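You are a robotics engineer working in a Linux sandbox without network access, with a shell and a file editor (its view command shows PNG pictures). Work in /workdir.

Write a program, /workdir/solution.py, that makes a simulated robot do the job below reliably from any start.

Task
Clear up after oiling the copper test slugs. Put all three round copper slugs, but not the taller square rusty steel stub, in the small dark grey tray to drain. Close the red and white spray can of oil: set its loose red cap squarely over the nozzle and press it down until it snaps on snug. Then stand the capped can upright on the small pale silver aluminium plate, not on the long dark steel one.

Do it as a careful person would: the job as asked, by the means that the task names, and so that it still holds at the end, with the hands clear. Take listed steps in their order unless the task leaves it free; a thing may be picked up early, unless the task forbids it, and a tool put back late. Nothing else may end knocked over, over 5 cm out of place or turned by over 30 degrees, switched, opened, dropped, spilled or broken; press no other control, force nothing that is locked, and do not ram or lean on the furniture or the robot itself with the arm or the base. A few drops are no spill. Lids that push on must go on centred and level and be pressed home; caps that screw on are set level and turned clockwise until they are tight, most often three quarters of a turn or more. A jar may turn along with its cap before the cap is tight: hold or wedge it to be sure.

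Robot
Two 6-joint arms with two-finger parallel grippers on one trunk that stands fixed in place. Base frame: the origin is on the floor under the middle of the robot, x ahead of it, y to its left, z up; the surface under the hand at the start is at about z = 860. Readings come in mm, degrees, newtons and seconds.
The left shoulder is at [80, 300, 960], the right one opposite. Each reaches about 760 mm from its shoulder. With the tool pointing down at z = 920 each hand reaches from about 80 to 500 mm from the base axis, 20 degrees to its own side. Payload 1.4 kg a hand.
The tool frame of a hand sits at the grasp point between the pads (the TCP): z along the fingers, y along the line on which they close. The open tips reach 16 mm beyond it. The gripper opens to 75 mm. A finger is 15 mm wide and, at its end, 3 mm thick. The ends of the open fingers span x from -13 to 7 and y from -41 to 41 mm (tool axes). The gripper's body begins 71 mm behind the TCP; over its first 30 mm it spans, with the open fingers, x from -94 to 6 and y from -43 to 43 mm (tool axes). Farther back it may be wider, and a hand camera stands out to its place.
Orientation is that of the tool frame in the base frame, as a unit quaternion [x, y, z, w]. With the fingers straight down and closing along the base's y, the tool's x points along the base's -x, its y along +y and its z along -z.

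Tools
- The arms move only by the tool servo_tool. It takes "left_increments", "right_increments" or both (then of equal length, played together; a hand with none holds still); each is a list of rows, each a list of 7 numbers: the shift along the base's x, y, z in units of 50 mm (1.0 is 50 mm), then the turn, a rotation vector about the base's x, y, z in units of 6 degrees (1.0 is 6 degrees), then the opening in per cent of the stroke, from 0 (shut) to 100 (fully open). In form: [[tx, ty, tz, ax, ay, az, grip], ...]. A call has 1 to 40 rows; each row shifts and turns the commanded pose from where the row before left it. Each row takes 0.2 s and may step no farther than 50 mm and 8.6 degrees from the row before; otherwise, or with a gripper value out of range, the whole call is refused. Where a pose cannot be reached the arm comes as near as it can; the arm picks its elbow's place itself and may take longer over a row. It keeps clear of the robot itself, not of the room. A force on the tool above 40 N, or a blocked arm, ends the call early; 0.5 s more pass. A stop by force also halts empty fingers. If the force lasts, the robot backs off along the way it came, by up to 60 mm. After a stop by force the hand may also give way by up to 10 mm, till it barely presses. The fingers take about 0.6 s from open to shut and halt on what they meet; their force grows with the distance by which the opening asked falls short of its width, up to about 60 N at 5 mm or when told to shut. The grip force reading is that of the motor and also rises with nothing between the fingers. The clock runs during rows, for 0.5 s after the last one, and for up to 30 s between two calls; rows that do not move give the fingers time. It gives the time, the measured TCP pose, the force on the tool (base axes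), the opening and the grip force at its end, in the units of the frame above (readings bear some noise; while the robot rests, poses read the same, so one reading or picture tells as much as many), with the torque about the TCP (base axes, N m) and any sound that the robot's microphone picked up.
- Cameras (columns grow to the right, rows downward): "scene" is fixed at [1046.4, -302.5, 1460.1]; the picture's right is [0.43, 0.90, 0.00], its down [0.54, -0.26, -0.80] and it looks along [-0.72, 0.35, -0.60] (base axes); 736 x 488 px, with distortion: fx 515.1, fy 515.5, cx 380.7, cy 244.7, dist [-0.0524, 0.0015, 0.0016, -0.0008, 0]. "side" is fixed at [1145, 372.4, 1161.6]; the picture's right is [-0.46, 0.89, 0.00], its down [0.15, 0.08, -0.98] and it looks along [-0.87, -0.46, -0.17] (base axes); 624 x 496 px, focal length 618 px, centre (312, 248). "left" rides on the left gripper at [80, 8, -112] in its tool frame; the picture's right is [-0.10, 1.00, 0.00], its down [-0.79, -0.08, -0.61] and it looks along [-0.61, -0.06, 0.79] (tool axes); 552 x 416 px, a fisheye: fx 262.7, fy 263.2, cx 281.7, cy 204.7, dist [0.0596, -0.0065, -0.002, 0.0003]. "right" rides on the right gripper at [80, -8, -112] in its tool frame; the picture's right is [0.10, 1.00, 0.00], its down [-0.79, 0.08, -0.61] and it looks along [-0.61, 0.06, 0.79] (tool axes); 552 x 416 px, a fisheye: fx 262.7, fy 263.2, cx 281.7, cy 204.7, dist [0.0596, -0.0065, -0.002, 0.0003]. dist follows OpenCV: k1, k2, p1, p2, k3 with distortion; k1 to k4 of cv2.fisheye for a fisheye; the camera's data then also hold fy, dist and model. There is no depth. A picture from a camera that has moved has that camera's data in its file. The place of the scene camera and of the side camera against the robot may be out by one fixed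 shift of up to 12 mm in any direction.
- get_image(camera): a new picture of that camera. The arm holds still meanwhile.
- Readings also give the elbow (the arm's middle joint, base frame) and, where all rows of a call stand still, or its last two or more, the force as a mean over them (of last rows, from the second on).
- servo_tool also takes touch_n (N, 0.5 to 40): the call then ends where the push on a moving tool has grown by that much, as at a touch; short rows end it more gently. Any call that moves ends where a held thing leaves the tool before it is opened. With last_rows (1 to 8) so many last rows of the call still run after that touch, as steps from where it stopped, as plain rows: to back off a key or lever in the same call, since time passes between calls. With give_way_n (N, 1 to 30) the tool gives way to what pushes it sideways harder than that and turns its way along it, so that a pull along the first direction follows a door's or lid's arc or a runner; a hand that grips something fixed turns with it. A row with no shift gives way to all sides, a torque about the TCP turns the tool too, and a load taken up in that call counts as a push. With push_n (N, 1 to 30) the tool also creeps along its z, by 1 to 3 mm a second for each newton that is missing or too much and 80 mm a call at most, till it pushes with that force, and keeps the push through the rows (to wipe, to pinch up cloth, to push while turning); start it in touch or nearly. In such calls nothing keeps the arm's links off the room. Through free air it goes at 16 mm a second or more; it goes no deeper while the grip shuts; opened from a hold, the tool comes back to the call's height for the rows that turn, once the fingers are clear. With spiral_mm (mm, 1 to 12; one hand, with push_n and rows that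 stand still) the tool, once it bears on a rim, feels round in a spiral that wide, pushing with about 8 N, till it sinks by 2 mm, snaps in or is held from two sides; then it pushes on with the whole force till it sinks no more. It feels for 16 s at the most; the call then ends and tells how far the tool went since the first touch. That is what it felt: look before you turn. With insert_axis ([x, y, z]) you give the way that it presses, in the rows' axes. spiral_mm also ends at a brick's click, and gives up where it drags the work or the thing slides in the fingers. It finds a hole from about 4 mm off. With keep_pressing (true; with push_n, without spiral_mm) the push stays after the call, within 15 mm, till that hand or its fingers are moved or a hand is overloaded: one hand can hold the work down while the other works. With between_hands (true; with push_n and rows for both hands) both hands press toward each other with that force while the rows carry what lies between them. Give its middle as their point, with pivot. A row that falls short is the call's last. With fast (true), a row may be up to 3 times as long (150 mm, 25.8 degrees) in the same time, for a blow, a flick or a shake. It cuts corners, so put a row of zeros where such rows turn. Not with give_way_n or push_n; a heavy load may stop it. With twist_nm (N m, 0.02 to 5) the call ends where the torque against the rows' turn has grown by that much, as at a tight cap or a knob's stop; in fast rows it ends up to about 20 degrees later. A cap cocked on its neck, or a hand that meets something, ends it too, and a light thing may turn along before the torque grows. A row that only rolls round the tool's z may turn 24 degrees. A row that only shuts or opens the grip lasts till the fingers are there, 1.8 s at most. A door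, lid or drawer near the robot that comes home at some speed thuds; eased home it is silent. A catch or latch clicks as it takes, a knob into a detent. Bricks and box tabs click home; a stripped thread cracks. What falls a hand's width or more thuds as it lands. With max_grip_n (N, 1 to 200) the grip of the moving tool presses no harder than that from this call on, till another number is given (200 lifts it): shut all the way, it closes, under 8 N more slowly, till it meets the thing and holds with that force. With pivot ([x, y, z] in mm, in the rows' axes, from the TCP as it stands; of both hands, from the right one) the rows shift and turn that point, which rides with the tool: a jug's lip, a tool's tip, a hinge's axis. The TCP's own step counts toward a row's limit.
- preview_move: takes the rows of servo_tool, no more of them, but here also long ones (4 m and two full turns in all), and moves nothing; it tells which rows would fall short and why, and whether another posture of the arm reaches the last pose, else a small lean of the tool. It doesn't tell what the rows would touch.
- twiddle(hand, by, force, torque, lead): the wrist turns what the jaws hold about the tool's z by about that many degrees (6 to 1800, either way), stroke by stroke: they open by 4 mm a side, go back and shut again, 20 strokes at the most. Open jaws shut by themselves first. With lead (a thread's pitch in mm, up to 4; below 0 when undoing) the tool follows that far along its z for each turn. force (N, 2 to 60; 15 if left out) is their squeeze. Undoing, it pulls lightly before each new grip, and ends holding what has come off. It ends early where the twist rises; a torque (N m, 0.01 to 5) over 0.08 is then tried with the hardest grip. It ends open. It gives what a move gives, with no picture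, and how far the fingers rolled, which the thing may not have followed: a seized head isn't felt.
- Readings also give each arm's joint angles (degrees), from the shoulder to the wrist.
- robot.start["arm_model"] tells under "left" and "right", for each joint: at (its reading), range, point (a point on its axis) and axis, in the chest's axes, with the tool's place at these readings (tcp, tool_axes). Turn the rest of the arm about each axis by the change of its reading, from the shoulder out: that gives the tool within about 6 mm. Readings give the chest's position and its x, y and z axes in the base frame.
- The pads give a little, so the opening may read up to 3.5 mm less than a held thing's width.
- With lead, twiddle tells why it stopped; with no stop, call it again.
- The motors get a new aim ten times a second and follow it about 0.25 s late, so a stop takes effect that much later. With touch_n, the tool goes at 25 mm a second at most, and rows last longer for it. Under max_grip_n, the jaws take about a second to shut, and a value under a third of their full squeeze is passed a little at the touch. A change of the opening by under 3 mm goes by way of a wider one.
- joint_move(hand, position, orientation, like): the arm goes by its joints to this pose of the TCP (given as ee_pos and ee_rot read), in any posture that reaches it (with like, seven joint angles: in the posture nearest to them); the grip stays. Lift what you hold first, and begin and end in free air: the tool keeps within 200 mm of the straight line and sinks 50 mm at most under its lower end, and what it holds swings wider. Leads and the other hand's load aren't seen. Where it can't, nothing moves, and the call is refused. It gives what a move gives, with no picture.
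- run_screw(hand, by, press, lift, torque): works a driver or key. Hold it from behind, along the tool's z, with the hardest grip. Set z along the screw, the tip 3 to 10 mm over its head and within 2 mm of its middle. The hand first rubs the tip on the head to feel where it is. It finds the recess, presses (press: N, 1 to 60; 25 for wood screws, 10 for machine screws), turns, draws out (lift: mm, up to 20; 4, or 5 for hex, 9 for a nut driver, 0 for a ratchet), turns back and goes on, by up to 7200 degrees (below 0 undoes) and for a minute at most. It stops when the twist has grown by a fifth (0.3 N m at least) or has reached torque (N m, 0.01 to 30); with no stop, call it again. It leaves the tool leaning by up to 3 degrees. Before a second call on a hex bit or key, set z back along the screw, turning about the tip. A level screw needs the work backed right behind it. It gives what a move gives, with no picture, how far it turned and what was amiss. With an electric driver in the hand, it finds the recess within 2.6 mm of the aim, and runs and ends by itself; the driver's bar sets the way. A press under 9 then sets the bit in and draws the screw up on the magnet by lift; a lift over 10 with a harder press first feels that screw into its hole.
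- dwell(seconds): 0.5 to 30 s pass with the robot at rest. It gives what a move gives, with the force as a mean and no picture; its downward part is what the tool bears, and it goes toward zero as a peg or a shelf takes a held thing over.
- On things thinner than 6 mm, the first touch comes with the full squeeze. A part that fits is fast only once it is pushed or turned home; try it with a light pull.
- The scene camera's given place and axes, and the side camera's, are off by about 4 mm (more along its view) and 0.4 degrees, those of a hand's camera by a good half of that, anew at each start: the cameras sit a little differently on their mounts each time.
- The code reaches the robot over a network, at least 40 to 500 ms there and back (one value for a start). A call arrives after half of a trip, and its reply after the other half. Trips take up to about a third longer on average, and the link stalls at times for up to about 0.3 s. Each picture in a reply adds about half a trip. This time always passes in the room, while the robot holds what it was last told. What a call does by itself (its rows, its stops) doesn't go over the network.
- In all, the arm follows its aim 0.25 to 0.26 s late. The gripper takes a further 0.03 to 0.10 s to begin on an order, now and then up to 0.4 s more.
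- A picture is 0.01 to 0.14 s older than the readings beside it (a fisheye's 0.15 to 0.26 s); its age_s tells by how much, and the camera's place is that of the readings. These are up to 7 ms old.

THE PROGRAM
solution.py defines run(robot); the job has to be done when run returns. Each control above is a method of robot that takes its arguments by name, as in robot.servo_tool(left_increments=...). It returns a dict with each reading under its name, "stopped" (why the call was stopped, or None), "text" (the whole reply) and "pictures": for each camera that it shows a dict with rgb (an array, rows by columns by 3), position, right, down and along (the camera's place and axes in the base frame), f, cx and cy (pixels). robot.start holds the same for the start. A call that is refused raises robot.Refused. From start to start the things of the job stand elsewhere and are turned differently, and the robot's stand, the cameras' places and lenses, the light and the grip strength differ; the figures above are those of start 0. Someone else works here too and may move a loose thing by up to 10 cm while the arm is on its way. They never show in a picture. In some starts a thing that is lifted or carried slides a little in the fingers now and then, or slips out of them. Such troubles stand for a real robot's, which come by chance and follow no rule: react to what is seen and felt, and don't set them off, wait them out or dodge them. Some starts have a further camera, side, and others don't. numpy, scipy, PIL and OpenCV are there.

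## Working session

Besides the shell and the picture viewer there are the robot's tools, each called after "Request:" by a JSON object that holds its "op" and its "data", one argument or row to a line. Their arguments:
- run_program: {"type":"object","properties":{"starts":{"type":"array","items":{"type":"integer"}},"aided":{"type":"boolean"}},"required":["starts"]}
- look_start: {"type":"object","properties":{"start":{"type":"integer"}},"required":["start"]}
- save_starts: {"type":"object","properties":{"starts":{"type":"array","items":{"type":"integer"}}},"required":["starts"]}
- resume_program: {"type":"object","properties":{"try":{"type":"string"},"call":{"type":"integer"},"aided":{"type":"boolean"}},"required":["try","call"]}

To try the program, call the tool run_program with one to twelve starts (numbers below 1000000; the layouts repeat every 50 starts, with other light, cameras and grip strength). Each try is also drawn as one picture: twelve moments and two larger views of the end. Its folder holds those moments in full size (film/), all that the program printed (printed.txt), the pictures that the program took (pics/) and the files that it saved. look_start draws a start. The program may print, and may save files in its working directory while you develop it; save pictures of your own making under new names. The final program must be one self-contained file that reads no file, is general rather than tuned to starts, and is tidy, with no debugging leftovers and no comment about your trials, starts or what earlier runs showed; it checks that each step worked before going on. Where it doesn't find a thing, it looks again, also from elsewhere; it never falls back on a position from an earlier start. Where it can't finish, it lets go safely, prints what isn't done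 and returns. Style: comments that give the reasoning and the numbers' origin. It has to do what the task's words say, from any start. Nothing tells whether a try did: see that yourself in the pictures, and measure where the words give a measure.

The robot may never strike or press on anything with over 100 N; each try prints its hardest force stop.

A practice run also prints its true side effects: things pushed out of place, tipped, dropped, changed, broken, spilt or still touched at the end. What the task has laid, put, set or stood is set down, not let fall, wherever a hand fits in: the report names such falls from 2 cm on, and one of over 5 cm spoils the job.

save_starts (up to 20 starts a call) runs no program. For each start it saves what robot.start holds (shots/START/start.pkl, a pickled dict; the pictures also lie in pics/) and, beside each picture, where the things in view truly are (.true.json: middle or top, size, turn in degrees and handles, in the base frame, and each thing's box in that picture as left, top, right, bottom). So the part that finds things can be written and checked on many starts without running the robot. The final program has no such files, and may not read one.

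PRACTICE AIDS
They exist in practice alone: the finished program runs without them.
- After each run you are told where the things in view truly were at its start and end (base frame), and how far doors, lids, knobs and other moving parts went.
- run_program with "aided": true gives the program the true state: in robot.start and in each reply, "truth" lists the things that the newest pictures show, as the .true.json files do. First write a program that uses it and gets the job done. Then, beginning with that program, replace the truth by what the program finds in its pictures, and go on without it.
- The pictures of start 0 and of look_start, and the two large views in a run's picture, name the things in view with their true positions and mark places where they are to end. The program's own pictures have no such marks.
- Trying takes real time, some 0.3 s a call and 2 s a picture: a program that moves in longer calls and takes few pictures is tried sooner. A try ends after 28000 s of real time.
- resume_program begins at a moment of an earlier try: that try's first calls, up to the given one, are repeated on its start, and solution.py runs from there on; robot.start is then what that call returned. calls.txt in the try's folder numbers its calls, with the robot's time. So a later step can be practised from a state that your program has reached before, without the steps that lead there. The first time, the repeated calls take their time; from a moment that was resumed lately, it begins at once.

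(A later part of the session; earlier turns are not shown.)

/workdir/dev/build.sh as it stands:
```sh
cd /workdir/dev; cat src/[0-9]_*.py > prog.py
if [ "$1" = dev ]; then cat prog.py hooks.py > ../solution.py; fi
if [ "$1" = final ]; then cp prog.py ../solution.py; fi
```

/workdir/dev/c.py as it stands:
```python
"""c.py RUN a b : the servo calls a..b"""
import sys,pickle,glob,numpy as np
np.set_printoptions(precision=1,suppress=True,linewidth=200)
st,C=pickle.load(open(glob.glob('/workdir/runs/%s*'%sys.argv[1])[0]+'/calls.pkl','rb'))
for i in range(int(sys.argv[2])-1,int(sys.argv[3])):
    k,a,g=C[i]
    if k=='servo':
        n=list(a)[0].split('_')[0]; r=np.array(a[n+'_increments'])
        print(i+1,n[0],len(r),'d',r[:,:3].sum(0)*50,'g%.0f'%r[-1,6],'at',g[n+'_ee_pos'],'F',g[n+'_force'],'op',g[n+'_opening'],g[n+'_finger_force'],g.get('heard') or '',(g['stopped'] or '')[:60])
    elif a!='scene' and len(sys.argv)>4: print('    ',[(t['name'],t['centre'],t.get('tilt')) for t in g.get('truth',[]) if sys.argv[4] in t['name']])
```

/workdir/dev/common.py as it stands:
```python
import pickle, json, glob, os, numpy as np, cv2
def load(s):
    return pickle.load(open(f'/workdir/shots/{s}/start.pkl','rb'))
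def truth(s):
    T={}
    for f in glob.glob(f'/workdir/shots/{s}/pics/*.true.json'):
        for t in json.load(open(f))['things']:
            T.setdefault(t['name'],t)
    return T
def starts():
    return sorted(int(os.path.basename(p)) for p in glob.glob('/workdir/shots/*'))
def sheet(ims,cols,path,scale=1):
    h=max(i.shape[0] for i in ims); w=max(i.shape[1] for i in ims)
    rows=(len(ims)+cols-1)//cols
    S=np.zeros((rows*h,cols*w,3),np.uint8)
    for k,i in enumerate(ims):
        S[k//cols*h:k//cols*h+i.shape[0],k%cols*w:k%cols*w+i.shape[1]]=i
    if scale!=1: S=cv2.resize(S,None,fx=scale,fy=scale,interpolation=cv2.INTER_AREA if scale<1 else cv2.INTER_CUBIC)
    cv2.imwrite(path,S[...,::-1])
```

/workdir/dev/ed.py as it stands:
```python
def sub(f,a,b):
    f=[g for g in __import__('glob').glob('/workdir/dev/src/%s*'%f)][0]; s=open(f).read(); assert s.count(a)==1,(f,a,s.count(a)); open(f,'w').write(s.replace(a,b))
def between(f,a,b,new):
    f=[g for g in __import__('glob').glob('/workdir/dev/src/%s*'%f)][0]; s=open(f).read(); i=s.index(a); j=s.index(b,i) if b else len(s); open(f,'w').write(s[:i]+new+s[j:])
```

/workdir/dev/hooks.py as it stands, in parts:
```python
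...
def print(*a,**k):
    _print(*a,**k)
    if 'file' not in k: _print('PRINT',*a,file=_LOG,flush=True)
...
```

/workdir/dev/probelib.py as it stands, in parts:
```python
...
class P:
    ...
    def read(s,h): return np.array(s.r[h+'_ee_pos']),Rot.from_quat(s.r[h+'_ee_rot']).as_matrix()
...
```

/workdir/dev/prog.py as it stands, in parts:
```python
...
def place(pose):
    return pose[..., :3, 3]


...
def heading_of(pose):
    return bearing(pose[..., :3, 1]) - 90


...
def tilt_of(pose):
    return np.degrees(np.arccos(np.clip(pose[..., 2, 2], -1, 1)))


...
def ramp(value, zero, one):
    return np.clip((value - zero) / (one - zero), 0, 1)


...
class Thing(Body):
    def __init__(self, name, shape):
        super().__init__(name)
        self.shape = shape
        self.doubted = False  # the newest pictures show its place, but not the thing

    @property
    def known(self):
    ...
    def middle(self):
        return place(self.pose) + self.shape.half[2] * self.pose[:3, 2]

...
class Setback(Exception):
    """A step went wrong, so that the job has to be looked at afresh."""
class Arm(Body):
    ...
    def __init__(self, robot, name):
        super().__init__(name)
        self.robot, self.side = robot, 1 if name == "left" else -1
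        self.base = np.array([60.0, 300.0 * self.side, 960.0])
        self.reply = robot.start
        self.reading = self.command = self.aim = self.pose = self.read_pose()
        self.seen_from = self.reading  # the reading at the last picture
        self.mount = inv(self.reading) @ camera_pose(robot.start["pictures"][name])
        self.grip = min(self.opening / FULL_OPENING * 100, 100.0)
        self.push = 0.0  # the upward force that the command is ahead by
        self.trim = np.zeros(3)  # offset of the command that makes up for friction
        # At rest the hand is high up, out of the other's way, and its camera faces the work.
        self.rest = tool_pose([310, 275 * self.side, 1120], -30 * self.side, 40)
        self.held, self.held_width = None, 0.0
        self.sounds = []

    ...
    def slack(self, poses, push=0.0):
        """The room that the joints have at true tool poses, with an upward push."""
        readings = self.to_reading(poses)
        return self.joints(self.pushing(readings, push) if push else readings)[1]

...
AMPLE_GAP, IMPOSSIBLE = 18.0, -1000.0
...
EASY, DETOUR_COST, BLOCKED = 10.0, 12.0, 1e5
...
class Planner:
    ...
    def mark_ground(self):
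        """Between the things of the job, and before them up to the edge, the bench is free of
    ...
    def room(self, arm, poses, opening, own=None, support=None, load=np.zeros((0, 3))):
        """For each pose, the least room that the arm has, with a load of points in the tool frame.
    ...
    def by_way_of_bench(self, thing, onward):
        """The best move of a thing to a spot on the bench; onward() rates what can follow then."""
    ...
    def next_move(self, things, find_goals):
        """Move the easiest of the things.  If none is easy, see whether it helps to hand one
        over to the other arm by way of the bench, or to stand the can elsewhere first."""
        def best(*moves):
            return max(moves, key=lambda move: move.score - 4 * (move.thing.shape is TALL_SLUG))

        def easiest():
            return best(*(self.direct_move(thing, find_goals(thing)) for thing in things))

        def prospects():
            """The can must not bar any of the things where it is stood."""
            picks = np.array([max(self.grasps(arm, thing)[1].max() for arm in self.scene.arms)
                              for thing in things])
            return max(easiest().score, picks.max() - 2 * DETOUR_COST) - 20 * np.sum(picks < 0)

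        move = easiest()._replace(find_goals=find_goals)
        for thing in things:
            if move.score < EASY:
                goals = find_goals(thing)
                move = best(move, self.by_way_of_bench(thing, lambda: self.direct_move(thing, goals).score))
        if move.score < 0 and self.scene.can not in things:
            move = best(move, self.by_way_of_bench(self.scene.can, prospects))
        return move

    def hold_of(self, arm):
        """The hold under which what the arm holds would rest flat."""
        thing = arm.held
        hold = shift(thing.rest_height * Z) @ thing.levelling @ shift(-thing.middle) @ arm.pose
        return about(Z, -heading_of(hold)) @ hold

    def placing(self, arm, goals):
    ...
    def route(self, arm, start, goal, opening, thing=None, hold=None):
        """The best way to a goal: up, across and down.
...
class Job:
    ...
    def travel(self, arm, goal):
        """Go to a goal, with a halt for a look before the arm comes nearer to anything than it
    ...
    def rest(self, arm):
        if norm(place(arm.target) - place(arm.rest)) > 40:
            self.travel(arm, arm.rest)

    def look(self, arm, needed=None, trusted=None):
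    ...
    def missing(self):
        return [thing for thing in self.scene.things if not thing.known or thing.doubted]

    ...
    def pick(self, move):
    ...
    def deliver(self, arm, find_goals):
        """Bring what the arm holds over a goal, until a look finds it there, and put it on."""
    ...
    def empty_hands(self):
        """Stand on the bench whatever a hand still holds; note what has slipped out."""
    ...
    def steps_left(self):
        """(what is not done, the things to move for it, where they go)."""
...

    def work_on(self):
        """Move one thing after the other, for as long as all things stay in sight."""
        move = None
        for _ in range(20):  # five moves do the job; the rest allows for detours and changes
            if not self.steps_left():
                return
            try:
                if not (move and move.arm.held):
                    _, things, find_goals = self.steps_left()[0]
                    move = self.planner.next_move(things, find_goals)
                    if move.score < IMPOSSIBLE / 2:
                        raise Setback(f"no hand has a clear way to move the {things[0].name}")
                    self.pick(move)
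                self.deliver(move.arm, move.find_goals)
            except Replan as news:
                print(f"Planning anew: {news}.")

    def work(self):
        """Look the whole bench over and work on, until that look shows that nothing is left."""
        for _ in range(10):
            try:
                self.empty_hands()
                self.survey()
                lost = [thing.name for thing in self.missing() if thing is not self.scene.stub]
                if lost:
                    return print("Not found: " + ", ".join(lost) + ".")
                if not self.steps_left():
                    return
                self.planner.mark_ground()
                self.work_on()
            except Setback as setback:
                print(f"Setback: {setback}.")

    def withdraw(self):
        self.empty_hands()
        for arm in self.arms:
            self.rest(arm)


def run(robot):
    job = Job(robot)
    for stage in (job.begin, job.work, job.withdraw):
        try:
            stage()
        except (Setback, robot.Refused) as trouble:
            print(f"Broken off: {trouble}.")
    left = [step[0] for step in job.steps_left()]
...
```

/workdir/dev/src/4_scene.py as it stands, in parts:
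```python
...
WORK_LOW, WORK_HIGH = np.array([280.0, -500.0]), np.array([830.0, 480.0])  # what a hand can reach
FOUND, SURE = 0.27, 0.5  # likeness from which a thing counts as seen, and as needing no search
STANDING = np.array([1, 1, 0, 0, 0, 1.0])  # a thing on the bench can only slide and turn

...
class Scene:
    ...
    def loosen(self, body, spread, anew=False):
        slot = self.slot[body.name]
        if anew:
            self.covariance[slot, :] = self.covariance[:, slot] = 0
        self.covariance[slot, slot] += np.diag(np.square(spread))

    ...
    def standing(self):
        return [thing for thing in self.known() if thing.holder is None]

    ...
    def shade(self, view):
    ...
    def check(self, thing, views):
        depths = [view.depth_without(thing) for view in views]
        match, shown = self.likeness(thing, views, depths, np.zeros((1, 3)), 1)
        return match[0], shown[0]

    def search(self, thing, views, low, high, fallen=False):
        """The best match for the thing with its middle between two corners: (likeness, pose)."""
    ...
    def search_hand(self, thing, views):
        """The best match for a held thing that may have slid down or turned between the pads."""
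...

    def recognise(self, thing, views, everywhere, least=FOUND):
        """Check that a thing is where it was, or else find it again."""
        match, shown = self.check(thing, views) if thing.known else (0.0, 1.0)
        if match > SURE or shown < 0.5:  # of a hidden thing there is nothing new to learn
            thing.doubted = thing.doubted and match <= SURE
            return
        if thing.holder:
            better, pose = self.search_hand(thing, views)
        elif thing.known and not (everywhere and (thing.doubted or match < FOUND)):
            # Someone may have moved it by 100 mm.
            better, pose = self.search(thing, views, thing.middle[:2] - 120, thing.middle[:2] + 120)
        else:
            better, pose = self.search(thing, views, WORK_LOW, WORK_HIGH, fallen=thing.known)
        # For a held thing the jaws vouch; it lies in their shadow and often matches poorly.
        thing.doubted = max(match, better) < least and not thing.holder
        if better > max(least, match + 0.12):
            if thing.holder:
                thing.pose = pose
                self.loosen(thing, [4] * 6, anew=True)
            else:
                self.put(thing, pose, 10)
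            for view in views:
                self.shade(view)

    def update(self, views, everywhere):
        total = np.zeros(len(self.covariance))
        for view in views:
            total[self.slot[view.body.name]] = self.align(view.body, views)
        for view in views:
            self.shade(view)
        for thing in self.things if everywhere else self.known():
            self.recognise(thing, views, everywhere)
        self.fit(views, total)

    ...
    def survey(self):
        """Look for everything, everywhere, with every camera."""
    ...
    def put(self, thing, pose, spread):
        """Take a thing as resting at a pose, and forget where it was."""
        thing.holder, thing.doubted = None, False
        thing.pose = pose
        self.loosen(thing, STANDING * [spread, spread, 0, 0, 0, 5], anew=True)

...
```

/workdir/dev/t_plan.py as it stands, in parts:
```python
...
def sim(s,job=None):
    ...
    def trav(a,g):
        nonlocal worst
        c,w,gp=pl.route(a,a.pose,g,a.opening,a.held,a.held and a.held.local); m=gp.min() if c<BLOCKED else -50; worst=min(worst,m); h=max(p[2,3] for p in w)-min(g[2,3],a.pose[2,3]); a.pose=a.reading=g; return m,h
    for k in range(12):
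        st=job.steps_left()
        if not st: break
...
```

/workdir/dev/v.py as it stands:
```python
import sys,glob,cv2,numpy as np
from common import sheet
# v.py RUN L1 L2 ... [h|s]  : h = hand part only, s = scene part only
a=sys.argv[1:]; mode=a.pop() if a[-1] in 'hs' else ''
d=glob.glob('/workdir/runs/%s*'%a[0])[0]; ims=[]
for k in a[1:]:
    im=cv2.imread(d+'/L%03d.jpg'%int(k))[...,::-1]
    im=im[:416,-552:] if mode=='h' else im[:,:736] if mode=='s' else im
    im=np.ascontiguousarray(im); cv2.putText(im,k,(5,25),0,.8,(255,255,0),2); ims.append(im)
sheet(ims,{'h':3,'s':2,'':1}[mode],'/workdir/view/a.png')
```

```bash
cd /workdir/dev; export OMP_NUM_THREADS=1 OPENBLAS_NUM_THREADS=1; python - <<'E'
from ed import *
sub('1','''        self.doubted = False  # the newest pictures show its place, but not the thing
''','''        self.doubted = False  # the newest pictures show its place, but not the thing
        self.false_alarms = 0  # how often it was doubted, and yet was there
''')
between('4','    def recognise(self','    def update(self',
'''    def recognise(self, thing, views, everywhere, least=FOUND):
        """Check that a thing is where it was, or else find it again."""
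        match, shown = self.check(thing, views) if thing.known else (0.0, 1.0)
        if thing.doubted and match > CHANCE:
            thing.doubted = False
            thing.false_alarms += 1
        if match > SURE or shown < 0.5:  # of a hidden thing there is nothing new to learn
            return
        if thing.holder:
            better, pose = self.search_hand(thing, views)
        elif not thing.known or (everywhere and match < FOUND):
            better, pose = self.search(thing, views, WORK_LOW, WORK_HIGH, fallen=thing.known)
        else:  # someone may have moved it by 100 mm
            better, pose = self.search(thing, views, thing.middle[:2] - 120, thing.middle[:2] + 120)
        if better and thing in self.standing():  # a leap has to match better than by chance
            better -= (CHANCE - FOUND) * ramp(norm(place(pose) - place(thing.pose)), 10, 40)
        if better > max(least, match + 0.12):
            if thing.holder:
                thing.pose = pose
                self.loosen(thing, [4] * 6, anew=True)
            else:
                self.put(thing, pose, 10)
            for view in views:
                self.shade(view)
        elif not thing.holder:  # for a held thing the jaws vouch
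            # Shadow or glare may spoil the match from one side; that mustn't stop the job twice.
            thing.doubted |= max(match, better) < least / 3 ** thing.false_alarms

''')
sub('4','''FOUND, SURE = 0.27, 0.5  # likeness from which a thing counts as seen, and as needing no search
''','''# Likenesses: from which a thing counts as seen, which nothing else reaches in a partial view,
# and from which no better place need be sought.
FOUND, CHANCE, SURE = 0.27, 0.39, 0.5
''')
sub('5','''        if move.score < 0 and self.scene.can not in things:
            move = best(move, self.by_way_of_bench(self.scene.can, prospects))
''','''        if move.score < 0 and self.scene.can not in things:
            parking = self.by_way_of_bench(self.scene.can, prospects)
            if parking.score > prospects():
                move = best(move, parking)
''')
between('6','    def work_on(self):','    def withdraw(self):',
'''    def work(self):
        """Move one thing after the other, until a survey shows that nothing is left to do."""
        move, surveyed = None, False
        for _ in range(30):  # five moves do the job; the rest allows for detours and setbacks
            try:
                if not (surveyed and self.steps_left()):
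                    self.empty_hands()
                    self.survey()
                    lost = [thing.name for thing in self.missing() if thing is not self.scene.stub]
                    if lost:
                        return print("Not found: " + ", ".join(lost) + ".")
                    if not self.steps_left():
                        return
                    self.planner.mark_ground()
                    surveyed = True
                if not (move and move.arm.held):
                    _, things, find_goals = self.steps_left()[0]
                    move = self.planner.next_move(things, find_goals)
                    if move.score < IMPOSSIBLE / 2:
                        raise Setback(f"no hand has a clear way to move the {things[0].name}")
                    self.pick(move)
                self.deliver(move.arm, move.find_goals)
            except Replan as news:
                print(f"Planning anew: {news}.")
            except Setback as setback:
                print(f"Setback: {setback}.")
                surveyed = False

''')
E
sh build.sh; cat > t1003.py <<'E'
from t_plan import *
r=Planner.route
def rr(s,arm,start,goal,*a):
    x=r(s,arm,start,goal,*a)
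    if goal is arm.rest and x.cost>=BLOCKED:
        print('blocked',arm.name,place(start).round(),heading_of(start).round(),180-tilt_of(start),x.room.round(),arm.slack(x.poses).round()); print([(t.name,place(t.pose).round()) for t in s.scene.things])
    return x
Planner.route=rr
print(sim(int(sys.argv[1])))
E
python t1003.py 1003
```

```text
blocked right [635. -33. 928.] 17.0 50.0 [ 15.  10.   6.   2.  -2.  -6. -10.  -6.   6.  19.  23.  26.  30.  35.
  41.  45.  45.  44.  39.  39.  42.  44.  45.  45.  45.  45.  45.  45.
  45.  45.  45.  45.  45.  45.  45.  45.  45.] [23. 23. 23. 23. 22. 21. 19. 17. 14. 11. 20. 28. 35. 43. 50. 57. 63. 69.
 75. 81. 82. 80. 78. 75. 72. 69. 66. 62. 58. 54. 50. 46. 41. 36. 30. 24.
 24.]
[('can', array([ 450., -131.,  860.])), ('cap', array([490., 182., 860.])), ('tall slug', array([598.,  96., 860.])), ('first small slug', array([471., -46., 860.])), ('second small slug', array([650., -28., 864.])), ('tray', array([633., -49., 860.])), ('stub', array([596., 179., 860.])), ('plate', array([ 604., -242.,  860.]))]
(1003, -50, ['[fir->471,-46]', 'sec:r50 s24 g17/15 r19/14^32', 'tal:l52 s26 g20/16 r20/16^32', 'fir:l50 s17 g17/8 r19/13^32', 'cap:r50 s17 g20/41 r19/14^160', 'can:r70 s29 g45/45 r19/21^0'], 5.536870718002319)
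```

```bash
cd /workdir/dev; export OMP_NUM_THREADS=1 OPENBLAS_NUM_THREADS=1; python - <<'E'
from ed import *
sub('2',"        self.held, self.held_width = None, 0.0\n","        self.came_from = self.rest  # where its last long way began\n        self.held, self.held_width = None, 0.0\n")
sub('6','''        thing = arm.held
        for halts_left in''','''        thing = arm.held
        if norm(place(goal) - place(arm.target)) > 60:
            arm.came_from = arm.target
        for halts_left in''')
sub('6','''        if norm(place(arm.target) - place(arm.rest)) > 40:
            self.travel(arm, arm.rest)
''','''        if norm(place(arm.target) - place(arm.rest)) < 40:
            return
        # An arm that has reached round the can has to go back the way it came.
        if self.planner.route(arm, arm.target, arm.rest, arm.opening).cost >= BLOCKED:
            with suppress(Setback):
                self.travel(arm, arm.came_from)
        self.travel(arm, arm.rest)
''')
s=open('t_plan.py').read()
s=s.replace("""        nonlocal worst
""","""        nonlocal worst
        if g is a.rest and pl.route(a,a.pose,g,a.opening).cost>=BLOCKED: out.append('retrace %.0f'%trav(a,a.came_from)[0])
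        a.came_from=a.pose
""")
open('t_plan.py','w').write(s)
E
sh build.sh dev; python t1003.py 1003 | tail -1;  python t_fake.py "[0,1]"
```

```text
(1003, np.float64(7.57554353816194), ['[fir->471,-46]', 'sec:r50 s24 g17/15 r19/14^32', 'retrace 15', 'tal:l52 s26 g20/16 r20/16^32', 'fir:l50 s17 g17/8 r19/13^32', 'cap:r50 s17 g20/41 r19/14^160', 'can:r70 s29 g45/45 r19/21^0'], 6.487183570861816)
(0, [], 102, '151s robot', 48, '9s', '')
(1, [], 138, '208s robot', 70, '17s', '')
```

Request:
{"op": "run_program", "data": {
  "starts": [13,14,15,17,18,19],
  "aided": true
}}

```text
start 13: the program ran to its end; ended at 566 s after 261 calls; force stops 0; side effects: none; picture: runs/014_start13/film.png
truly, at the start (base frame, mm): tall copper slug middle [664.0, 58.0, 889.0], turned -29.0 degrees; offcut tray middle [703.0, -135.0, 877.0], turned -86.0 degrees; medium copper slug middle [535.0, -44.0, 877.0], turned -179.0 degrees; short copper slug middle [517.0, 95.0, 875.0], turned 63.0 degrees; lid middle [540.0, 166.0, 883.0], turned -90.0 degrees; penetrating oil can middle [503.0, -140.0, 941.0], turned 88.0 degrees; aluminium coupon middle [608.0, -266.0, 862.0], turned 0.0 degrees; tool chest key middle [449.0, -240.0, 765.0], turned to 0.0 degrees (shut 0.0, open 90.0); rusty steel stub middle [646.0, 164.0, 916.0], turned -80.0 degrees; top tool chest drawer middle [624.0, -240.0, 691.0], slid to 0.0 (shut 0.0, open 380.0); second tool chest drawer middle [624.0, -240.0, 616.0], slid to 0.0 (shut 0.0, open 380.0); third tool chest drawer middle [615.0, -240.0, 518.0], slid to 0.0 (shut 0.0, open 380.0)
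truly, at the end (base frame, mm): tall copper slug middle [708.0, -155.0, 893.0], turned -59.0 degrees; offcut tray middle [703.0, -135.0, 877.0], turned -86.0 degrees; medium copper slug middle [679.0, -120.0, 881.0], turned -138.0 degrees; short copper slug middle [681.0, -174.0, 879.0], turned 33.0 degrees; lid middle [605.0, -268.0, 1017.0], turned -140.0 degrees; penetrating oil can middle [605.0, -268.0, 945.0], turned 71.0 degrees; aluminium coupon middle [608.0, -266.0, 862.0], turned 0.0 degrees; tool chest key middle [449.0, -240.0, 765.0], turned to 0.0 degrees (shut 0.0, open 90.0); rusty steel stub middle [646.0, 164.0, 916.0], turned -80.0 degrees
truly, parts that move: tool chest key turns from 0 (shut) to 90 (open) degrees: 0 at the start, 0 to 0 on the way, 0 at the end; top tool chest drawer slides from 0 (shut) to 380 (open) mm: 0 at the start, 0 to 0 on the way, 0 at the end; second tool chest drawer slides from 0 (shut) to 380 (open) mm: 0 at the start, 0 to 0 on the way, 0 at the end; third tool chest drawer slides from 0 (shut) to 380 (open) mm: 0 at the start, 0 to 0 on the way, 0 at the end; G-clamp pad slides from 0 (shut) to 70 (open) mm: 50 at the start, 50 to 50 on the way, 50 at the end; G-clamp screw turns from 0 (shut) to 12600 (open) degrees: 9000 at the start, 9000 to 9000 on the way, 9000 at the end
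All done.

start 14: the program ran to its end; ended at 269 s after 202 calls; force stops 0; side effects: none; picture: runs/014_start14/film.png
truly, at the start (base frame, mm): tall copper slug middle [504.0, 59.0, 889.0], turned 114.0 degrees; offcut tray middle [620.0, -136.0, 877.0], turned -82.0 degrees; medium copper slug middle [432.0, -14.0, 877.0], turned -133.0 degrees; short copper slug middle [506.0, -36.0, 875.0], turned 94.0 degrees; lid middle [490.0, 134.0, 883.0], turned -90.0 degrees; penetrating oil can middle [468.0, -209.0, 941.0], turned 107.0 degrees; aluminium coupon middle [573.0, -297.0, 862.0], turned -98.0 degrees; tool chest key middle [399.0, -290.0, 765.0], turned to 0.0 degrees (shut 0.0, open 90.0); rusty steel stub middle [596.0, 132.0, 916.0], turned -80.0 degrees; top tool chest drawer middle [574.0, -290.0, 691.0], slid to 0.0 (shut 0.0, open 380.0); second tool chest drawer middle [574.0, -290.0, 616.0], slid to 0.0 (shut 0.0, open 380.0); right-hand leather work glove middle [781.0, 98.0, 872.0]; third tool chest drawer middle [565.0, -290.0, 518.0], slid to 0.0 (shut 0.0, open 380.0)
truly, at the end (base frame, mm): tall copper slug middle [632.0, -100.0, 893.0], turned 46.0 degrees; offcut tray middle [620.0, -136.0, 877.0], turned -82.0 degrees; medium copper slug middle [591.0, -115.0, 881.0], turned -170.0 degrees; short copper slug middle [626.0, -155.0, 879.0], turned 34.0 degrees; lid middle [572.0, -298.0, 1017.0], turned -135.0 degrees; penetrating oil can middle [572.0, -298.0, 945.0], turned 96.0 degrees; aluminium coupon middle [573.0, -297.0, 862.0], turned -98.0 degrees; tool chest key middle [399.0, -290.0, 765.0], turned to 0.0 degrees (shut 0.0, open 90.0); rusty steel stub middle [596.0, 132.0, 916.0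], turned -80.0 degrees
truly, parts that move: tool chest key turns from 0 (shut) to 90 (open) degrees: 0 at the start, 0 to 0 on the way, 0 at the end; top tool chest drawer slides from 0 (shut) to 380 (open) mm: 0 at the start, 0 to 0 on the way, 0 at the end; second tool chest drawer slides from 0 (shut) to 380 (open) mm: 0 at the start, 0 to 0 on the way, 0 at the end; third tool chest drawer slides from 0 (shut) to 380 (open) mm: 0 at the start, 0 to 0 on the way, 0 at the end; G-clamp pad slides from 0 (shut) to 70 (open) mm: 50 at the start, 50 to 50 on the way, 50 at the end
All done.

start 15: the program ran to its end; ended at 269 s after 194 calls; force stops 0; side effects: none; picture: runs/014_start15/film.png
truly, at the start (base frame, mm): tall copper slug middle [449.0, 173.0, 889.0], turned 162.0 degrees; offcut tray middle [615.0, 99.0, 877.0], turned 64.0 degrees; medium copper slug middle [487.0, 73.0, 877.0], turned 130.0 degrees; short copper slug middle [428.0, 104.0, 875.0], turned -90.0 degrees; lid middle [490.0, 299.0, 883.0], turned -90.0 degrees; penetrating oil can middle [490.0, -68.0, 941.0], turned 52.0 degrees; aluminium coupon middle [627.0, -161.0, 862.0], turned 106.0 degrees; tool chest key middle [399.0, -190.0, 765.0], turned to 0.0 degrees (shut 0.0, open 90.0); rusty steel stub middle [596.0, 297.0, 916.0], turned -80.0 degrees; top tool chest drawer middle [574.0, -190.0, 691.0], slid to 0.0 (shut 0.0, open 380.0); second tool chest drawer middle [574.0, -190.0, 616.0], slid to 0.0 (shut 0.0, open 380.0); right-hand leather work glove middle [781.0, 198.0, 872.0]; third tool chest drawer middle [565.0, -190.0, 518.0], slid to 0.0 (shut 0.0, open 380.0)
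truly, at the end (base frame, mm): tall copper slug middle [602.0, 132.0, 893.0], turned 157.0 degrees; offcut tray middle [615.0, 99.0, 877.0], turned 64.0 degrees; medium copper slug middle [595.0, 80.0, 881.0], turned 143.0 degrees; short copper slug middle [644.0, 123.0, 879.0], turned -87.0 degrees; lid middle [623.0, -161.0, 1017.0], turned -147.0 degrees; penetrating oil can middle [623.0, -161.0, 945.0], turned 37.0 degrees; aluminium coupon middle [627.0, -161.0, 862.0], turned 106.0 degrees; rusty steel stub middle [596.0, 297.0, 916.0], turned -80.0 degrees; tool chest key middle [399.0, -190.0, 765.0], turned to 0.0 degrees (shut 0.0, open 90.0)
truly, parts that move: tool chest key turns from 0 (shut) to 90 (open) degrees: 0 at the start, 0 to 0 on the way, 0 at the end; top tool chest drawer slides from 0 (shut) to 380 (open) mm: 0 at the start, 0 to 0 on the way, 0 at the end; second tool chest drawer slides from 0 (shut) to 380 (open) mm: 0 at the start, 0 to 0 on the way, 0 at the end; third tool chest drawer slides from 0 (shut) to 380 (open) mm: 0 at the start, 0 to 0 on the way, 0 at the end; G-clamp pad slides from 0 (shut) to 70 (open) mm: 50 at the start, 50 to 50 on the way, 50 at the end; G-clamp screw turns from 0 (shut) to 12600 (open) degrees: 9000 at the start, 9000 to 9000 on the way, 9000 at the end
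All done.

start 17: the program ran to its end; ended at 455 s after 256 calls; force stops 0; side effects: none; picture: runs/014_start17/film.png
truly, at the start (base frame, mm): tall copper slug middle [531.0, 101.0, 889.0], turned -172.0 degrees; offcut tray middle [600.0, -42.0, 877.0], turned -90.0 degrees; medium copper slug middle [429.0, 90.0, 877.0], turned -22.0 degrees; short copper slug middle [493.0, 30.0, 875.0], turned -173.0 degrees; lid middle [490.0, 188.0, 883.0], turned -90.0 degrees; penetrating oil can middle [481.0, -46.0, 941.0], turned 2.0 degrees; aluminium coupon middle [580.0, -259.0, 862.0], turned -136.0 degrees; tool chest key middle [399.0, -240.0, 765.0], turned to 0.0 degrees (shut 0.0, open 90.0); rusty steel stub middle [596.0, 185.0, 916.0], turned -80.0 degrees; top tool chest drawer middle [574.0, -240.0, 691.0], slid to 0.0 (shut 0.0, open 380.0); second tool chest drawer middle [574.0, -240.0, 616.0], slid to 0.0 (shut 0.0, open 380.0); third tool chest drawer middle [565.0, -240.0, 518.0], slid to 0.0 (shut 0.0, open 380.0); right-hand leather work glove middle [781.0, 148.0, 872.0]; sanding drum middle [823.0, -151.0, 895.0], turned -8.0 degrees
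truly, at the end (base frame, mm): tall copper slug middle [575.0, 5.0, 893.0], turned 148.0 degrees; offcut tray middle [600.0, -42.0, 877.0], turned -90.0 degrees; medium copper slug middle [614.0, -22.0, 881.0], turned -30.0 degrees; short copper slug middle [592.0, -67.0, 879.0], turned -123.0 degrees; lid middle [581.0, -260.0, 1017.0], turned -141.0 degrees; penetrating oil can middle [581.0, -260.0, 945.0], turned -25.0 degrees; aluminium coupon middle [580.0, -259.0, 862.0], turned -136.0 degrees; rusty steel stub middle [596.0, 185.0, 916.0], turned -80.0 degrees; tool chest key middle [399.0, -240.0, 765.0], turned to 0.0 degrees (shut 0.0, open 90.0)
truly, parts that move: tool chest key turns from 0 (shut) to 90 (open) degrees: 0 at the start, 0 to 0 on the way, 0 at the end; top tool chest drawer slides from 0 (shut) to 380 (open) mm: 0 at the start, 0 to 0 on the way, 0 at the end; second tool chest drawer slides from 0 (shut) to 380 (open) mm: 0 at the start, 0 to 0 on the way, 0 at the end; third tool chest drawer slides from 0 (shut) to 380 (open) mm: 0 at the start, 0 to 0 on the way, 0 at the end; G-clamp pad slides from 0 (shut) to 70 (open) mm: 50 at the start, 50 to 50 on the way, 50 at the end; G-clamp screw turns from 0 (shut) to 12600 (open) degrees: 9000 at the start, 9000 to 9000 on the way, 9000 at the end
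Planning anew: the tall slug has been moved.
All done.

start 18: the program ran to its end; ended at 451 s after 304 calls; force stops 0; side effects: alu coupon was pushed out of place; picture: runs/014_start18/film.png
truly, at the start (base frame, mm): tall copper slug middle [642.0, 137.0, 889.0], turned -128.0 degrees; offcut tray middle [648.0, 4.0, 877.0], turned 94.0 degrees; medium copper slug middle [478.0, 83.0, 877.0], turned -77.0 degrees; short copper slug middle [530.0, 42.0, 875.0], turned -165.0 degrees; lid middle [540.0, 221.0, 883.0], turned -90.0 degrees; penetrating oil can middle [489.0, -71.0, 941.0], turned 90.0 degrees; aluminium coupon middle [647.0, -265.0, 862.0], turned -175.0 degrees; tool chest key middle [449.0, -290.0, 765.0], turned to 0.0 degrees (shut 0.0, open 90.0); rusty steel stub middle [646.0, 218.0, 916.0], turned -80.0 degrees; top tool chest drawer middle [624.0, -290.0, 691.0], slid to 0.0 (shut 0.0, open 380.0); second tool chest drawer middle [624.0, -290.0, 616.0], slid to 0.0 (shut 0.0, open 380.0); third tool chest drawer middle [615.0, -290.0, 518.0], slid to 0.0 (shut 0.0, open 380.0)
truly, at the end (base frame, mm): tall copper slug middle [661.0, 52.0, 893.0], turned -149.0 degrees; offcut tray middle [648.0, 4.0, 877.0], turned 94.0 degrees; medium copper slug middle [632.0, 30.0, 881.0], turned -63.0 degrees; short copper slug middle [624.0, -29.0, 879.0], turned -167.0 degrees; lid middle [688.0, -341.0, 1017.0], turned -149.0 degrees; penetrating oil can middle [688.0, -341.0, 945.0], turned 62.0 degrees; aluminium coupon middle [690.0, -340.0, 862.0], turned -152.0 degrees; tool chest key middle [449.0, -290.0, 765.0], turned to 0.0 degrees (shut 0.0, open 90.0); rusty steel stub middle [646.0, 218.0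, 916.0], turned -80.0 degrees
truly, parts that move: tool chest key turns from 0 (shut) to 90 (open) degrees: 0 at the start, 0 to 0 on the way, 0 at the end; top tool chest drawer slides from 0 (shut) to 380 (open) mm: 0 at the start, 0 to 0 on the way, 0 at the end; second tool chest drawer slides from 0 (shut) to 380 (open) mm: 0 at the start, 0 to 0 on the way, 0 at the end; third tool chest drawer slides from 0 (shut) to 380 (open) mm: 0 at the start, 0 to 0 on the way, 0 at the end; G-clamp pad slides from 0 (shut) to 70 (open) mm: 50 at the start, 50 to 50 on the way, 50 at the end; G-clamp screw turns from 0 (shut) to 12600 (open) degrees: 9000 at the start, 9000 to 9000 on the way, 9000 at the end
Setback: the place for the second small slug keeps changing.
Planning anew: the plate has been moved.
Planning anew: the plate has been moved.
Planning anew: the can has been moved.
Setback: the plate is not to be seen where it was.
All done.

start 19: the program ran to its end; ended at 257 s after 191 calls; force stops 0; side effects: none; picture: runs/014_start19/film.png
truly, at the start (base frame, mm): tall copper slug middle [448.0, 110.0, 889.0], turned -103.0 degrees; offcut tray middle [614.0, 37.0, 877.0], turned 90.0 degrees; medium copper slug middle [431.0, 23.0, 877.0], turned 90.0 degrees; short copper slug middle [485.0, 59.0, 875.0], turned 83.0 degrees; lid middle [490.0, 243.0, 883.0], turned -90.0 degrees; penetrating oil can middle [452.0, -89.0, 941.0], turned -6.0 degrees; aluminium coupon middle [610.0, -148.0, 862.0], turned 9.0 degrees; tool chest key middle [399.0, -240.0, 765.0], turned to 0.0 degrees (shut 0.0, open 90.0); rusty steel stub middle [596.0, 241.0, 916.0], turned -80.0 degrees; top tool chest drawer middle [574.0,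 -240.0, 691.0], slid to 0.0 (shut 0.0, open 380.0); second tool chest drawer middle [574.0, -240.0, 616.0], slid to 0.0 (shut 0.0, open 380.0); third tool chest drawer middle [565.0, -240.0, 518.0], slid to 0.0 (shut 0.0, open 380.0); right-hand leather work glove middle [781.0, 148.0, 872.0]
truly, at the end (base frame, mm): tall copper slug middle [634.0, 73.0, 893.0], turned -81.0 degrees; offcut tray middle [614.0, 37.0, 877.0], turned 90.0 degrees; medium copper slug middle [601.0, 64.0, 881.0], turned 95.0 degrees; short copper slug middle [618.0, 5.0, 879.0], turned 92.0 degrees; lid middle [608.0, -149.0, 1017.0], turned -140.0 degrees; penetrating oil can middle [608.0, -149.0, 945.0], turned -19.0 degrees; aluminium coupon middle [610.0, -148.0, 862.0], turned 8.0 degrees; rusty steel stub middle [596.0, 241.0, 916.0], turned -80.0 degrees; tool chest key middle [399.0, -240.0, 765.0], turned to 0.0 degrees (shut 0.0, open 90.0)
truly, parts that move: tool chest key turns from 0 (shut) to 90 (open) degrees: 0 at the start, 0 to 0 on the way, 0 at the end; top tool chest drawer slides from 0 (shut) to 380 (open) mm: 0 at the start, 0 to 0 on the way, 0 at the end; second tool chest drawer slides from 0 (shut) to 380 (open) mm: 0 at the start, 0 to 0 on the way, 0 at the end; third tool chest drawer slides from 0 (shut) to 380 (open) mm: 0 at the start, 0 to 0 on the way, 0 at the end; G-clamp pad slides from 0 (shut) to 70 (open) mm: 50 at the start, 50 to 50 on the way, 50 at the end; G-clamp screw turns from 0 (shut) to 12600 (open) degrees: 9000 at the start, 9000 to 9000 on the way, 9000 at the end
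All done.
```

```bash
cd /workdir/dev; cp prog.py prog_014.py; python s.py 014 1100; grep -n "keeps changing" ../runs/014_start18/log.txt; tail -52 ../runs/014_start18/log.txt | cut -c1-230
```

```text
014_start13 L2<sec r50 s-8>; L7 sec*:0.53[0,0,4]>>10; L9<fir r50 s6>; L17<tal~ l60 s9>; L23<tal r60 s17>; L29<cap~ l30 s11>; L35<cap r38 s19>; !! c224 snap None push -10.0 opening 64.5; L44<can r70 s29>; L51 ALL DONE. | grasp dz 2.9 2.9 4.8 4.8 0.2 4.2 -0.3
014_start14 L2<fir r38 s30>; L8<sec r45 s27>; L14 sec*:0.55[6,-2,-2]>>9; L17<tal r52 s29>; L25<cap r45 s18>; !! c163 snap None push -10.0 opening 65.0; L35<can r70 s29>; L42 ALL DONE. | grasp dz 3.6 4.8 6.8 7.7 0.1
014_start15 L2<fir l38 s32>; L8<sec l38 s28>; L13<tal l38 s31>; L19<cap l50 s18>; L24 cap*:0.68[-2,-1,2]>>9; !! c149 snap None push -8.0 opening 64.9; L28<can r70 s29>; L36 ALL DONE. | grasp dz 2.6 -0.1 1.7 2.3 -1.9
014_start17 L2<tal l52 s19>; L3 tal:0.78>>93; L3 PLANNING ANEW: THE TALL SLUG HAS BEEN MOVED.; L3<fir l50 s18>; L9<tal l45 s25>; L15<sec~ l50 s8>; L22<sec r45 s25>; L29 sec:0.50[0,-6,1]>>10; L29<cap l50 s18>; L34 cap*:0.61>>9; !! c213 snap stopped in row 2 (left hand): the arm was blocked; the commanded pose is now the measured one push -12.0 opening 64.7; L41<can r70 s28>; L49 ALL DONE. | grasp dz 0.8 7.8 2.7 2.9 -2.3 -1.3
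014_start18 L2<fir l50 s15>; L8<sec l50 s20>; L16 SETBACK: THE PLACE FOR THE SECOND SMALL SLUG KEEPS CHANGING.; L21<sec l50 s16>; L27<tal l52 s22>; L34<cap l50 s18>; !! c207 snap None push -12.0 opening 64.5; L43<can r70 s29>; L48 can*:0.17[9,22,20]>>31; L48 pla:0.49[-2,-3,0]>>69; L48 PLANNING ANEW: THE PLATE HAS BEEN MOVED.; L49 can*:0.18[5,23,17]>>7; L49 pla:0.56[-2,-4,0]>>19; L49 PLANNING ANEW: THE PLATE HAS BEEN MOVED.; L50 can*:0.20[4,22,16]; L51 can:0.45[-2,-3,0]>>32; L51 PLANNING ANEW: THE CAN HAS BEEN MOVED.; L51<can r70 s29>; L52 pla?:0.26[-1,-4,0]; L52 SETBACK: THE PLATE IS NOT TO BE SEEN WHERE IT WAS.; L54<can r70 s29>; L62 ALL DONE. | grasp dz 4.6 2.6 7.6 4.6 3. 5.8 -0.6 4.9
014_start19 L2<fir l45 s28>; L9<tal l52 s24>; L15<sec l45 s26>; L20 sec*:0.65[3,0,0]>>9; L21 sec:0.67[-4,2,1]>>9; L21<cap l50 s18>; !! c149 snap stopped in row 2 (left hand): the arm was blocked; the commanded pose is now the measured one push -12.0 opening 64.1; L30<can r70 s29>; L38 ALL DONE. | grasp dz 4.9 5. 3.8 1. -1.7
38:PRINT Setback: the place for the second small slug keeps changing.
  L43 c212 t318 can:0.70 tal:0.67 fir:0.76 sec:0.77 tra:0.63 stu:0.43 pla:0.68 0.6s
      at [ 477.4  -56.4 1071.3] lag [ 0.2 -1.2 -1.2  0.7  0.3  0.1] err [  8.1  17.  -15.8   3.5   3.2  -0.1] 
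next_move can right score 29 lean 70 head 29 relay  0.1s
set_opening right 75 -> 75.2 force 0 0.0s
  L44 c219 t330 can:0.73 tal:0.55 fir:0.66 sec:0.74 tra:0.59 stu:0.59 pla:0.73[-1,-2,0] 0.5s
      at [430.2 -93.1 990.2] lag [-0.3  0.4  2.8  0.2 -0.1  0.3] err [-8.6  8.  13.4  1.4 -2.2  1.7] 
  L45 c222 t333 can:0.75 tal:0.54 fir:0.66 sec:0.73 tra:0.58 stu:0.61 pla:0.71[-1,-2,0] 0.5s
      at [424.1 -98.7 976.1] lag [-0.3 -0.3 -3.8 -0.2  0.8  0.2] err [-10.    7.5  13.1   1.3  -2.1   1.6] 
  L46 c227 t339 can:0.51 tal:0.54 fir:0.67 sec:0.73 tra:0.60 stu:0.57 pla:0.72[-1,-3,0] 0.5s
      at [487.2 -64.4 961.4] lag [-0.3  0.7 -0.6 -0.2  0.7  0.2] err [-9.3  6.2 13.   1.4 -2.   1.6] 
set_opening right 0 -> 64.9 force 51 0.0s
  L47 c232 t345 can*:0.48 tal:0.54 fir:0.66 sec:0.73 tra:0.61 stu:0.59 pla:0.72[-1,-3,0] 0.9s
      at [489.9 -62.6 982.8] lag [ 2.8  0.4 -3.6 -0.5  1.1 -0.1] err [-9.6  8.4 12.4  1.2 -1.7  2. ] held [13.6  0.1  3.7] tilt 0.8
  L48 c235 t350 can*:0.17[9,22,20]>>31 tal:0.54 fir:0.66 sec:0.74 tra:0.50 stu:0.53 pla:0.49[-2,-3,0]>>69 1.6s
      at [ 651.4 -232.5  984.8] lag [-1.5  9.9 20.5  0.8 -1.8  1.2] err [ -0.2  30.5 -10.    1.8  -0.9   1.7] held [12.8  1.3  5. ] tilt 2.1
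PRINT Planning anew: the plate has been moved.
  L49 c238 t355 can*:0.18[5,23,17]>>7 tal:0.55 fir:0.67 sec:0.74 tra:0.66 stu:0.55 pla:0.56[-2,-4,0]>>19 1.7s
      at [ 670.5 -319.7  990.1] lag [-4.8  3.2  6.1 -0.1  0.9 -0.3] err [ -2.8  28.  -13.8   2.   -0.2   1.5] held [12.7  1.6  4.9] tilt 3.6
PRINT Planning anew: the plate has been moved.
  L50 c241 t359 can*:0.20[4,22,16] tal:0.55 fir:0.67 sec:0.74 tra:0.65 stu:0.55 pla:0.49[-2,-4,0] 1.7s
      at [ 679.3 -335.5  992.2] lag [-6.7  3.7  6.3  0.4  1.2  0.2] err [ -4.1  26.7 -15.6   2.   -0.9   1.8] held [11.9  0.8  5.6] tilt 2.7
set_opening right 75 -> 74.9 force 0 0.0s
  L51 c252 t376 can:0.45[-2,-3,0]>>32 tal:0.55 fir:0.67 sec:0.74 tra:0.62 stu:0.54[0,3,0] pla:0.28[-1,-4,0] 1.3s
      at [ 620.9 -327.6  985.7] lag [ 4.6  1.3  4.1  0.5  0.8 -0.1] err [ -4.1  30.8 -14.5   1.7  -0.5   2.6] 
PRINT Planning anew: the can has been moved.
next_move can right score 29 lean 70 head -6 relay  0.1s
set_opening right 75 -> 74.9 force 0 0.0s
  L52 c260 t386 can:0.40[-2,-3,0] tal:0.54 fir:0.68 sec:0.74 tra:0.66 stu:0.54[0,3,0] pla?:0.26[-1,-4,0] 1.4s
      at [ 622.3 -359.6  985.8] lag [ 0.7 -0.2  1.7 -0.2  0.3 -0.1] err [ -0.8  33.9 -12.8   1.9  -0.7   2.7] 
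PRINT Setback: the plate is not to be seen where it was.
  L53 c265 t391 can:0.74[-2,-3,0] tal:0.72 fir:0.65 sec:0.75 tra:0.61 stu:0.58[0,3,0] pla:0.41[-1,-4,0] 2.7s
  L54 c265 t391 can:0.74[-2,-3,0] tal:0.72 fir:0.65 sec:0.75 tra:0.61 stu:0.58[0,3,0] pla:0.41[-1,-4,0] 2.6s
next_move can right score 29 lean 70 head -6 relay  0.1s
set_opening right 75 -> 74.9 force 0 0.0s
  L55 c272 t407 can:0.74[-2,-3,0] tal:0.55 fir:0.68 sec:0.74 tra:0.66 stu:0.53[0,3,0] pla:0.40[-1,-4,0] 1.2s
      at [ 620.6 -374.   995.4] lag [ 0.1 -0.5  2.8 -0.1  0.1  0.1] err [-9.4 -0.8 14.4  0.4 -2.9  0.9] 
  L56 c277 t413 can:0.76[-2,-3,0] tal:0.55 fir:0.68 sec:0.74 tra:0.66 stu:0.54[0,3,0] pla:0.43[-1,-4,0] 1.3s
      at [ 620.1 -359.8  985.1] lag [ 0.   0.5  1.2 -0.1  0.4  0.2] err [-9.6  0.9 14.   0.5 -2.7  1.3] 
  L57 c281 t419 can:0.46[-2,-3,0] tal:0.55 fir:0.67 sec:0.74 tra:0.66 stu:0.53[0,3,0] pla:0.32[-1,-4,0] 1.3s
      at [ 689.9 -369.9  970.8] lag [-0.3  0.4  4.9 -0.  -0.4  0.3] err [-9.1 -0.1 13.7  0.4 -2.8  1.4] 
set_opening right 0 -> 65.0 force 51 0.0s
  L58 c286 t426 can*:0.47[-1,-3,1] tal:0.54 fir:0.67 sec:0.74 tra:0.65 stu:0.53[0,3,0] pla:0.39[-1,-4,0] 1.5s
      at [ 687.9 -369.8  975.8] lag [ -1.8   0.3 -13.9   0.1   2.2   0.1] err [-9.   0.1 12.9  0.4 -2.8  1.4] held [18.1  0.1  5.6] tilt 2.3
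  L59 c289 t429 can*:0.45[-2,-3,1] tal:0.55 fir:0.67 sec:0.74 tra:0.66 stu:0.53[0,3,0] pla:0.45[-1,-4,0] 1.6s
      at [ 689.7 -342.3  981.8] lag [-0.  -3.9 -9.4  0.1  1.8 -0. ] err [-9.3 -1.4 12.1  0.4 -2.8  1.4] held [18.   0.1  5.7] tilt 1.8
set_opening right 75 -> 75.2 force 0 0.0s
  L60 c299 t445 can:0.77[-1,-2,0] tal:0.55 fir:0.67 sec:0.73 tra:0.63 stu:0.54[0,3,0] pla:0.51[-1,-4,0] 0.5s
      at [ 624.7 -331.7  989.1] lag [ 3.9  1.2  1.2 -0.1  1.   0.4] err [-8.4 -1.  14.   0.6 -2.6  2. ] 
  L61 c304 t450 can:0.75[-1,-2,0] tal:0.71 fir:0.66 sec:0.74 tra:0.60 stu:0.55[0,3,0] pla:0.41[-1,-3,0] 2.8s
  L62 c304 t450 can:0.74[-1,-2,0] tal:0.71 fir:0.66 sec:0.74 tra:0.60 stu:0.55[0,3,0] pla:0.43[-1,-3,0] 2.9s
PRINT All done.
END t450 {'tall copper slug': ([661.0, 52.0, 893.0], 0), 'offcut tray': ([648.0, 4.0, 877.0], 0), 'medium copper slug': ([632.0, 30.0, 881.0], 0), 'short copper slug': ([624.0, -29.0, 879.0], 0), 'lid': ([688.0, -341.0, 1017.0], 0
```

```bash
cd /workdir/dev; python c.py 014_start18 228 250 "oil can" | cut -c1-170; python v.py 014_start18 47 48
```

```text
228 r 5 d [0. 0. 0.] g0 at [497.0, -70.2, 949.1] F [-1.9, -1.5, 1.5] op 64.9 51.3  
229 r 2 d [ 9.2  4.8 25.5] g0 at [497.5, -70.4, 950.1] F [-2.5, -2.0, -2.8] op 64.9 50.5  
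230 r 4 d [-0.7 -0.4 33.5] g0 at [499.5, -71.0, 970.4] F [-0.5, 0.4, -5.4] op 64.9 51.2  
     [('penetrating oil can', [490.0, -70.0, 961.0], 1)]
233 r 13 d [ 152.3 -207.6    4.3] g0 at [651.6, -263.0, 994.8] F [-5.6, 0.4, -3.0] op 65.0 50.7  
     [('penetrating oil can', [642.0, -259.0, 944.0], 6)]
236 r 6 d [ 23.9 -79.2  25.1] g0 at [673.3, -347.7, 1003.9] F [-6.6, 0.4, -4.2] op 65.0 50.9  
     [('penetrating oil can', [665.0, -348.0, 952.0], 5)]
239 r 2 d [ 11.1 -15.    5.1] g0 at [683.4, -362.2, 1007.8] F [-11.0, 1.9, -4.2] op 64.9 50.2  
     [('penetrating oil can', [676.0, -364.0, 956.0], 3)]
242 r 2 d [0.2 2.1 1. ] g0 at [687.1, -363.2, 1014.1] F [-4.3, -0.4, -2.2] op 64.9 49.8  
243 r 3 d [  0.6  -0.  -17.1] g0 at [687.1, -364.1, 998.0] F [0.8, -0.5, -0.6] op 64.9 49.3  
244 r 2 d [2.4 0.3 0.1] g0 at [687.5, -363.4, 997.3] F [-6.5, 0.5, -1.9] op 64.9 49.6  
245 r 2 d [ 2.  -0.3  0.1] g0 at [689.7, -363.6, 997.3] F [-5.8, 0.7, -2.0] op 64.9 49.6  
246 r 4 d [  0.4  -0.  -12.1] g0 at [694.2, -364.0, 996.6] F [-1.2, -0.7, -0.4] op 64.9 50.0  
247 r 6 d [-17.2   1.8 -62.7] g0 at [694.2, -363.7, 994.3] F [-3.6, -0.5, 3.9] op 64.9 50.4  
248 r 3 d [ 9.3 -1.  29.7] g0 at [694.7, -363.7, 995.0] F [-10.6, 1.1, 1.2] op 64.9 49.5  
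249 r 5 d [0. 0. 0.] g100 at [694.7, -364.4, 995.0] F [-3.6, 0.1, 0.9] op 74.9 0.1  
250 r 8 d [-69.9   4.2  23. ] g100 at [625.0, -358.4, 1000.2] F [5.4, -0.4, -0.8] op 74.9 0.0  
```

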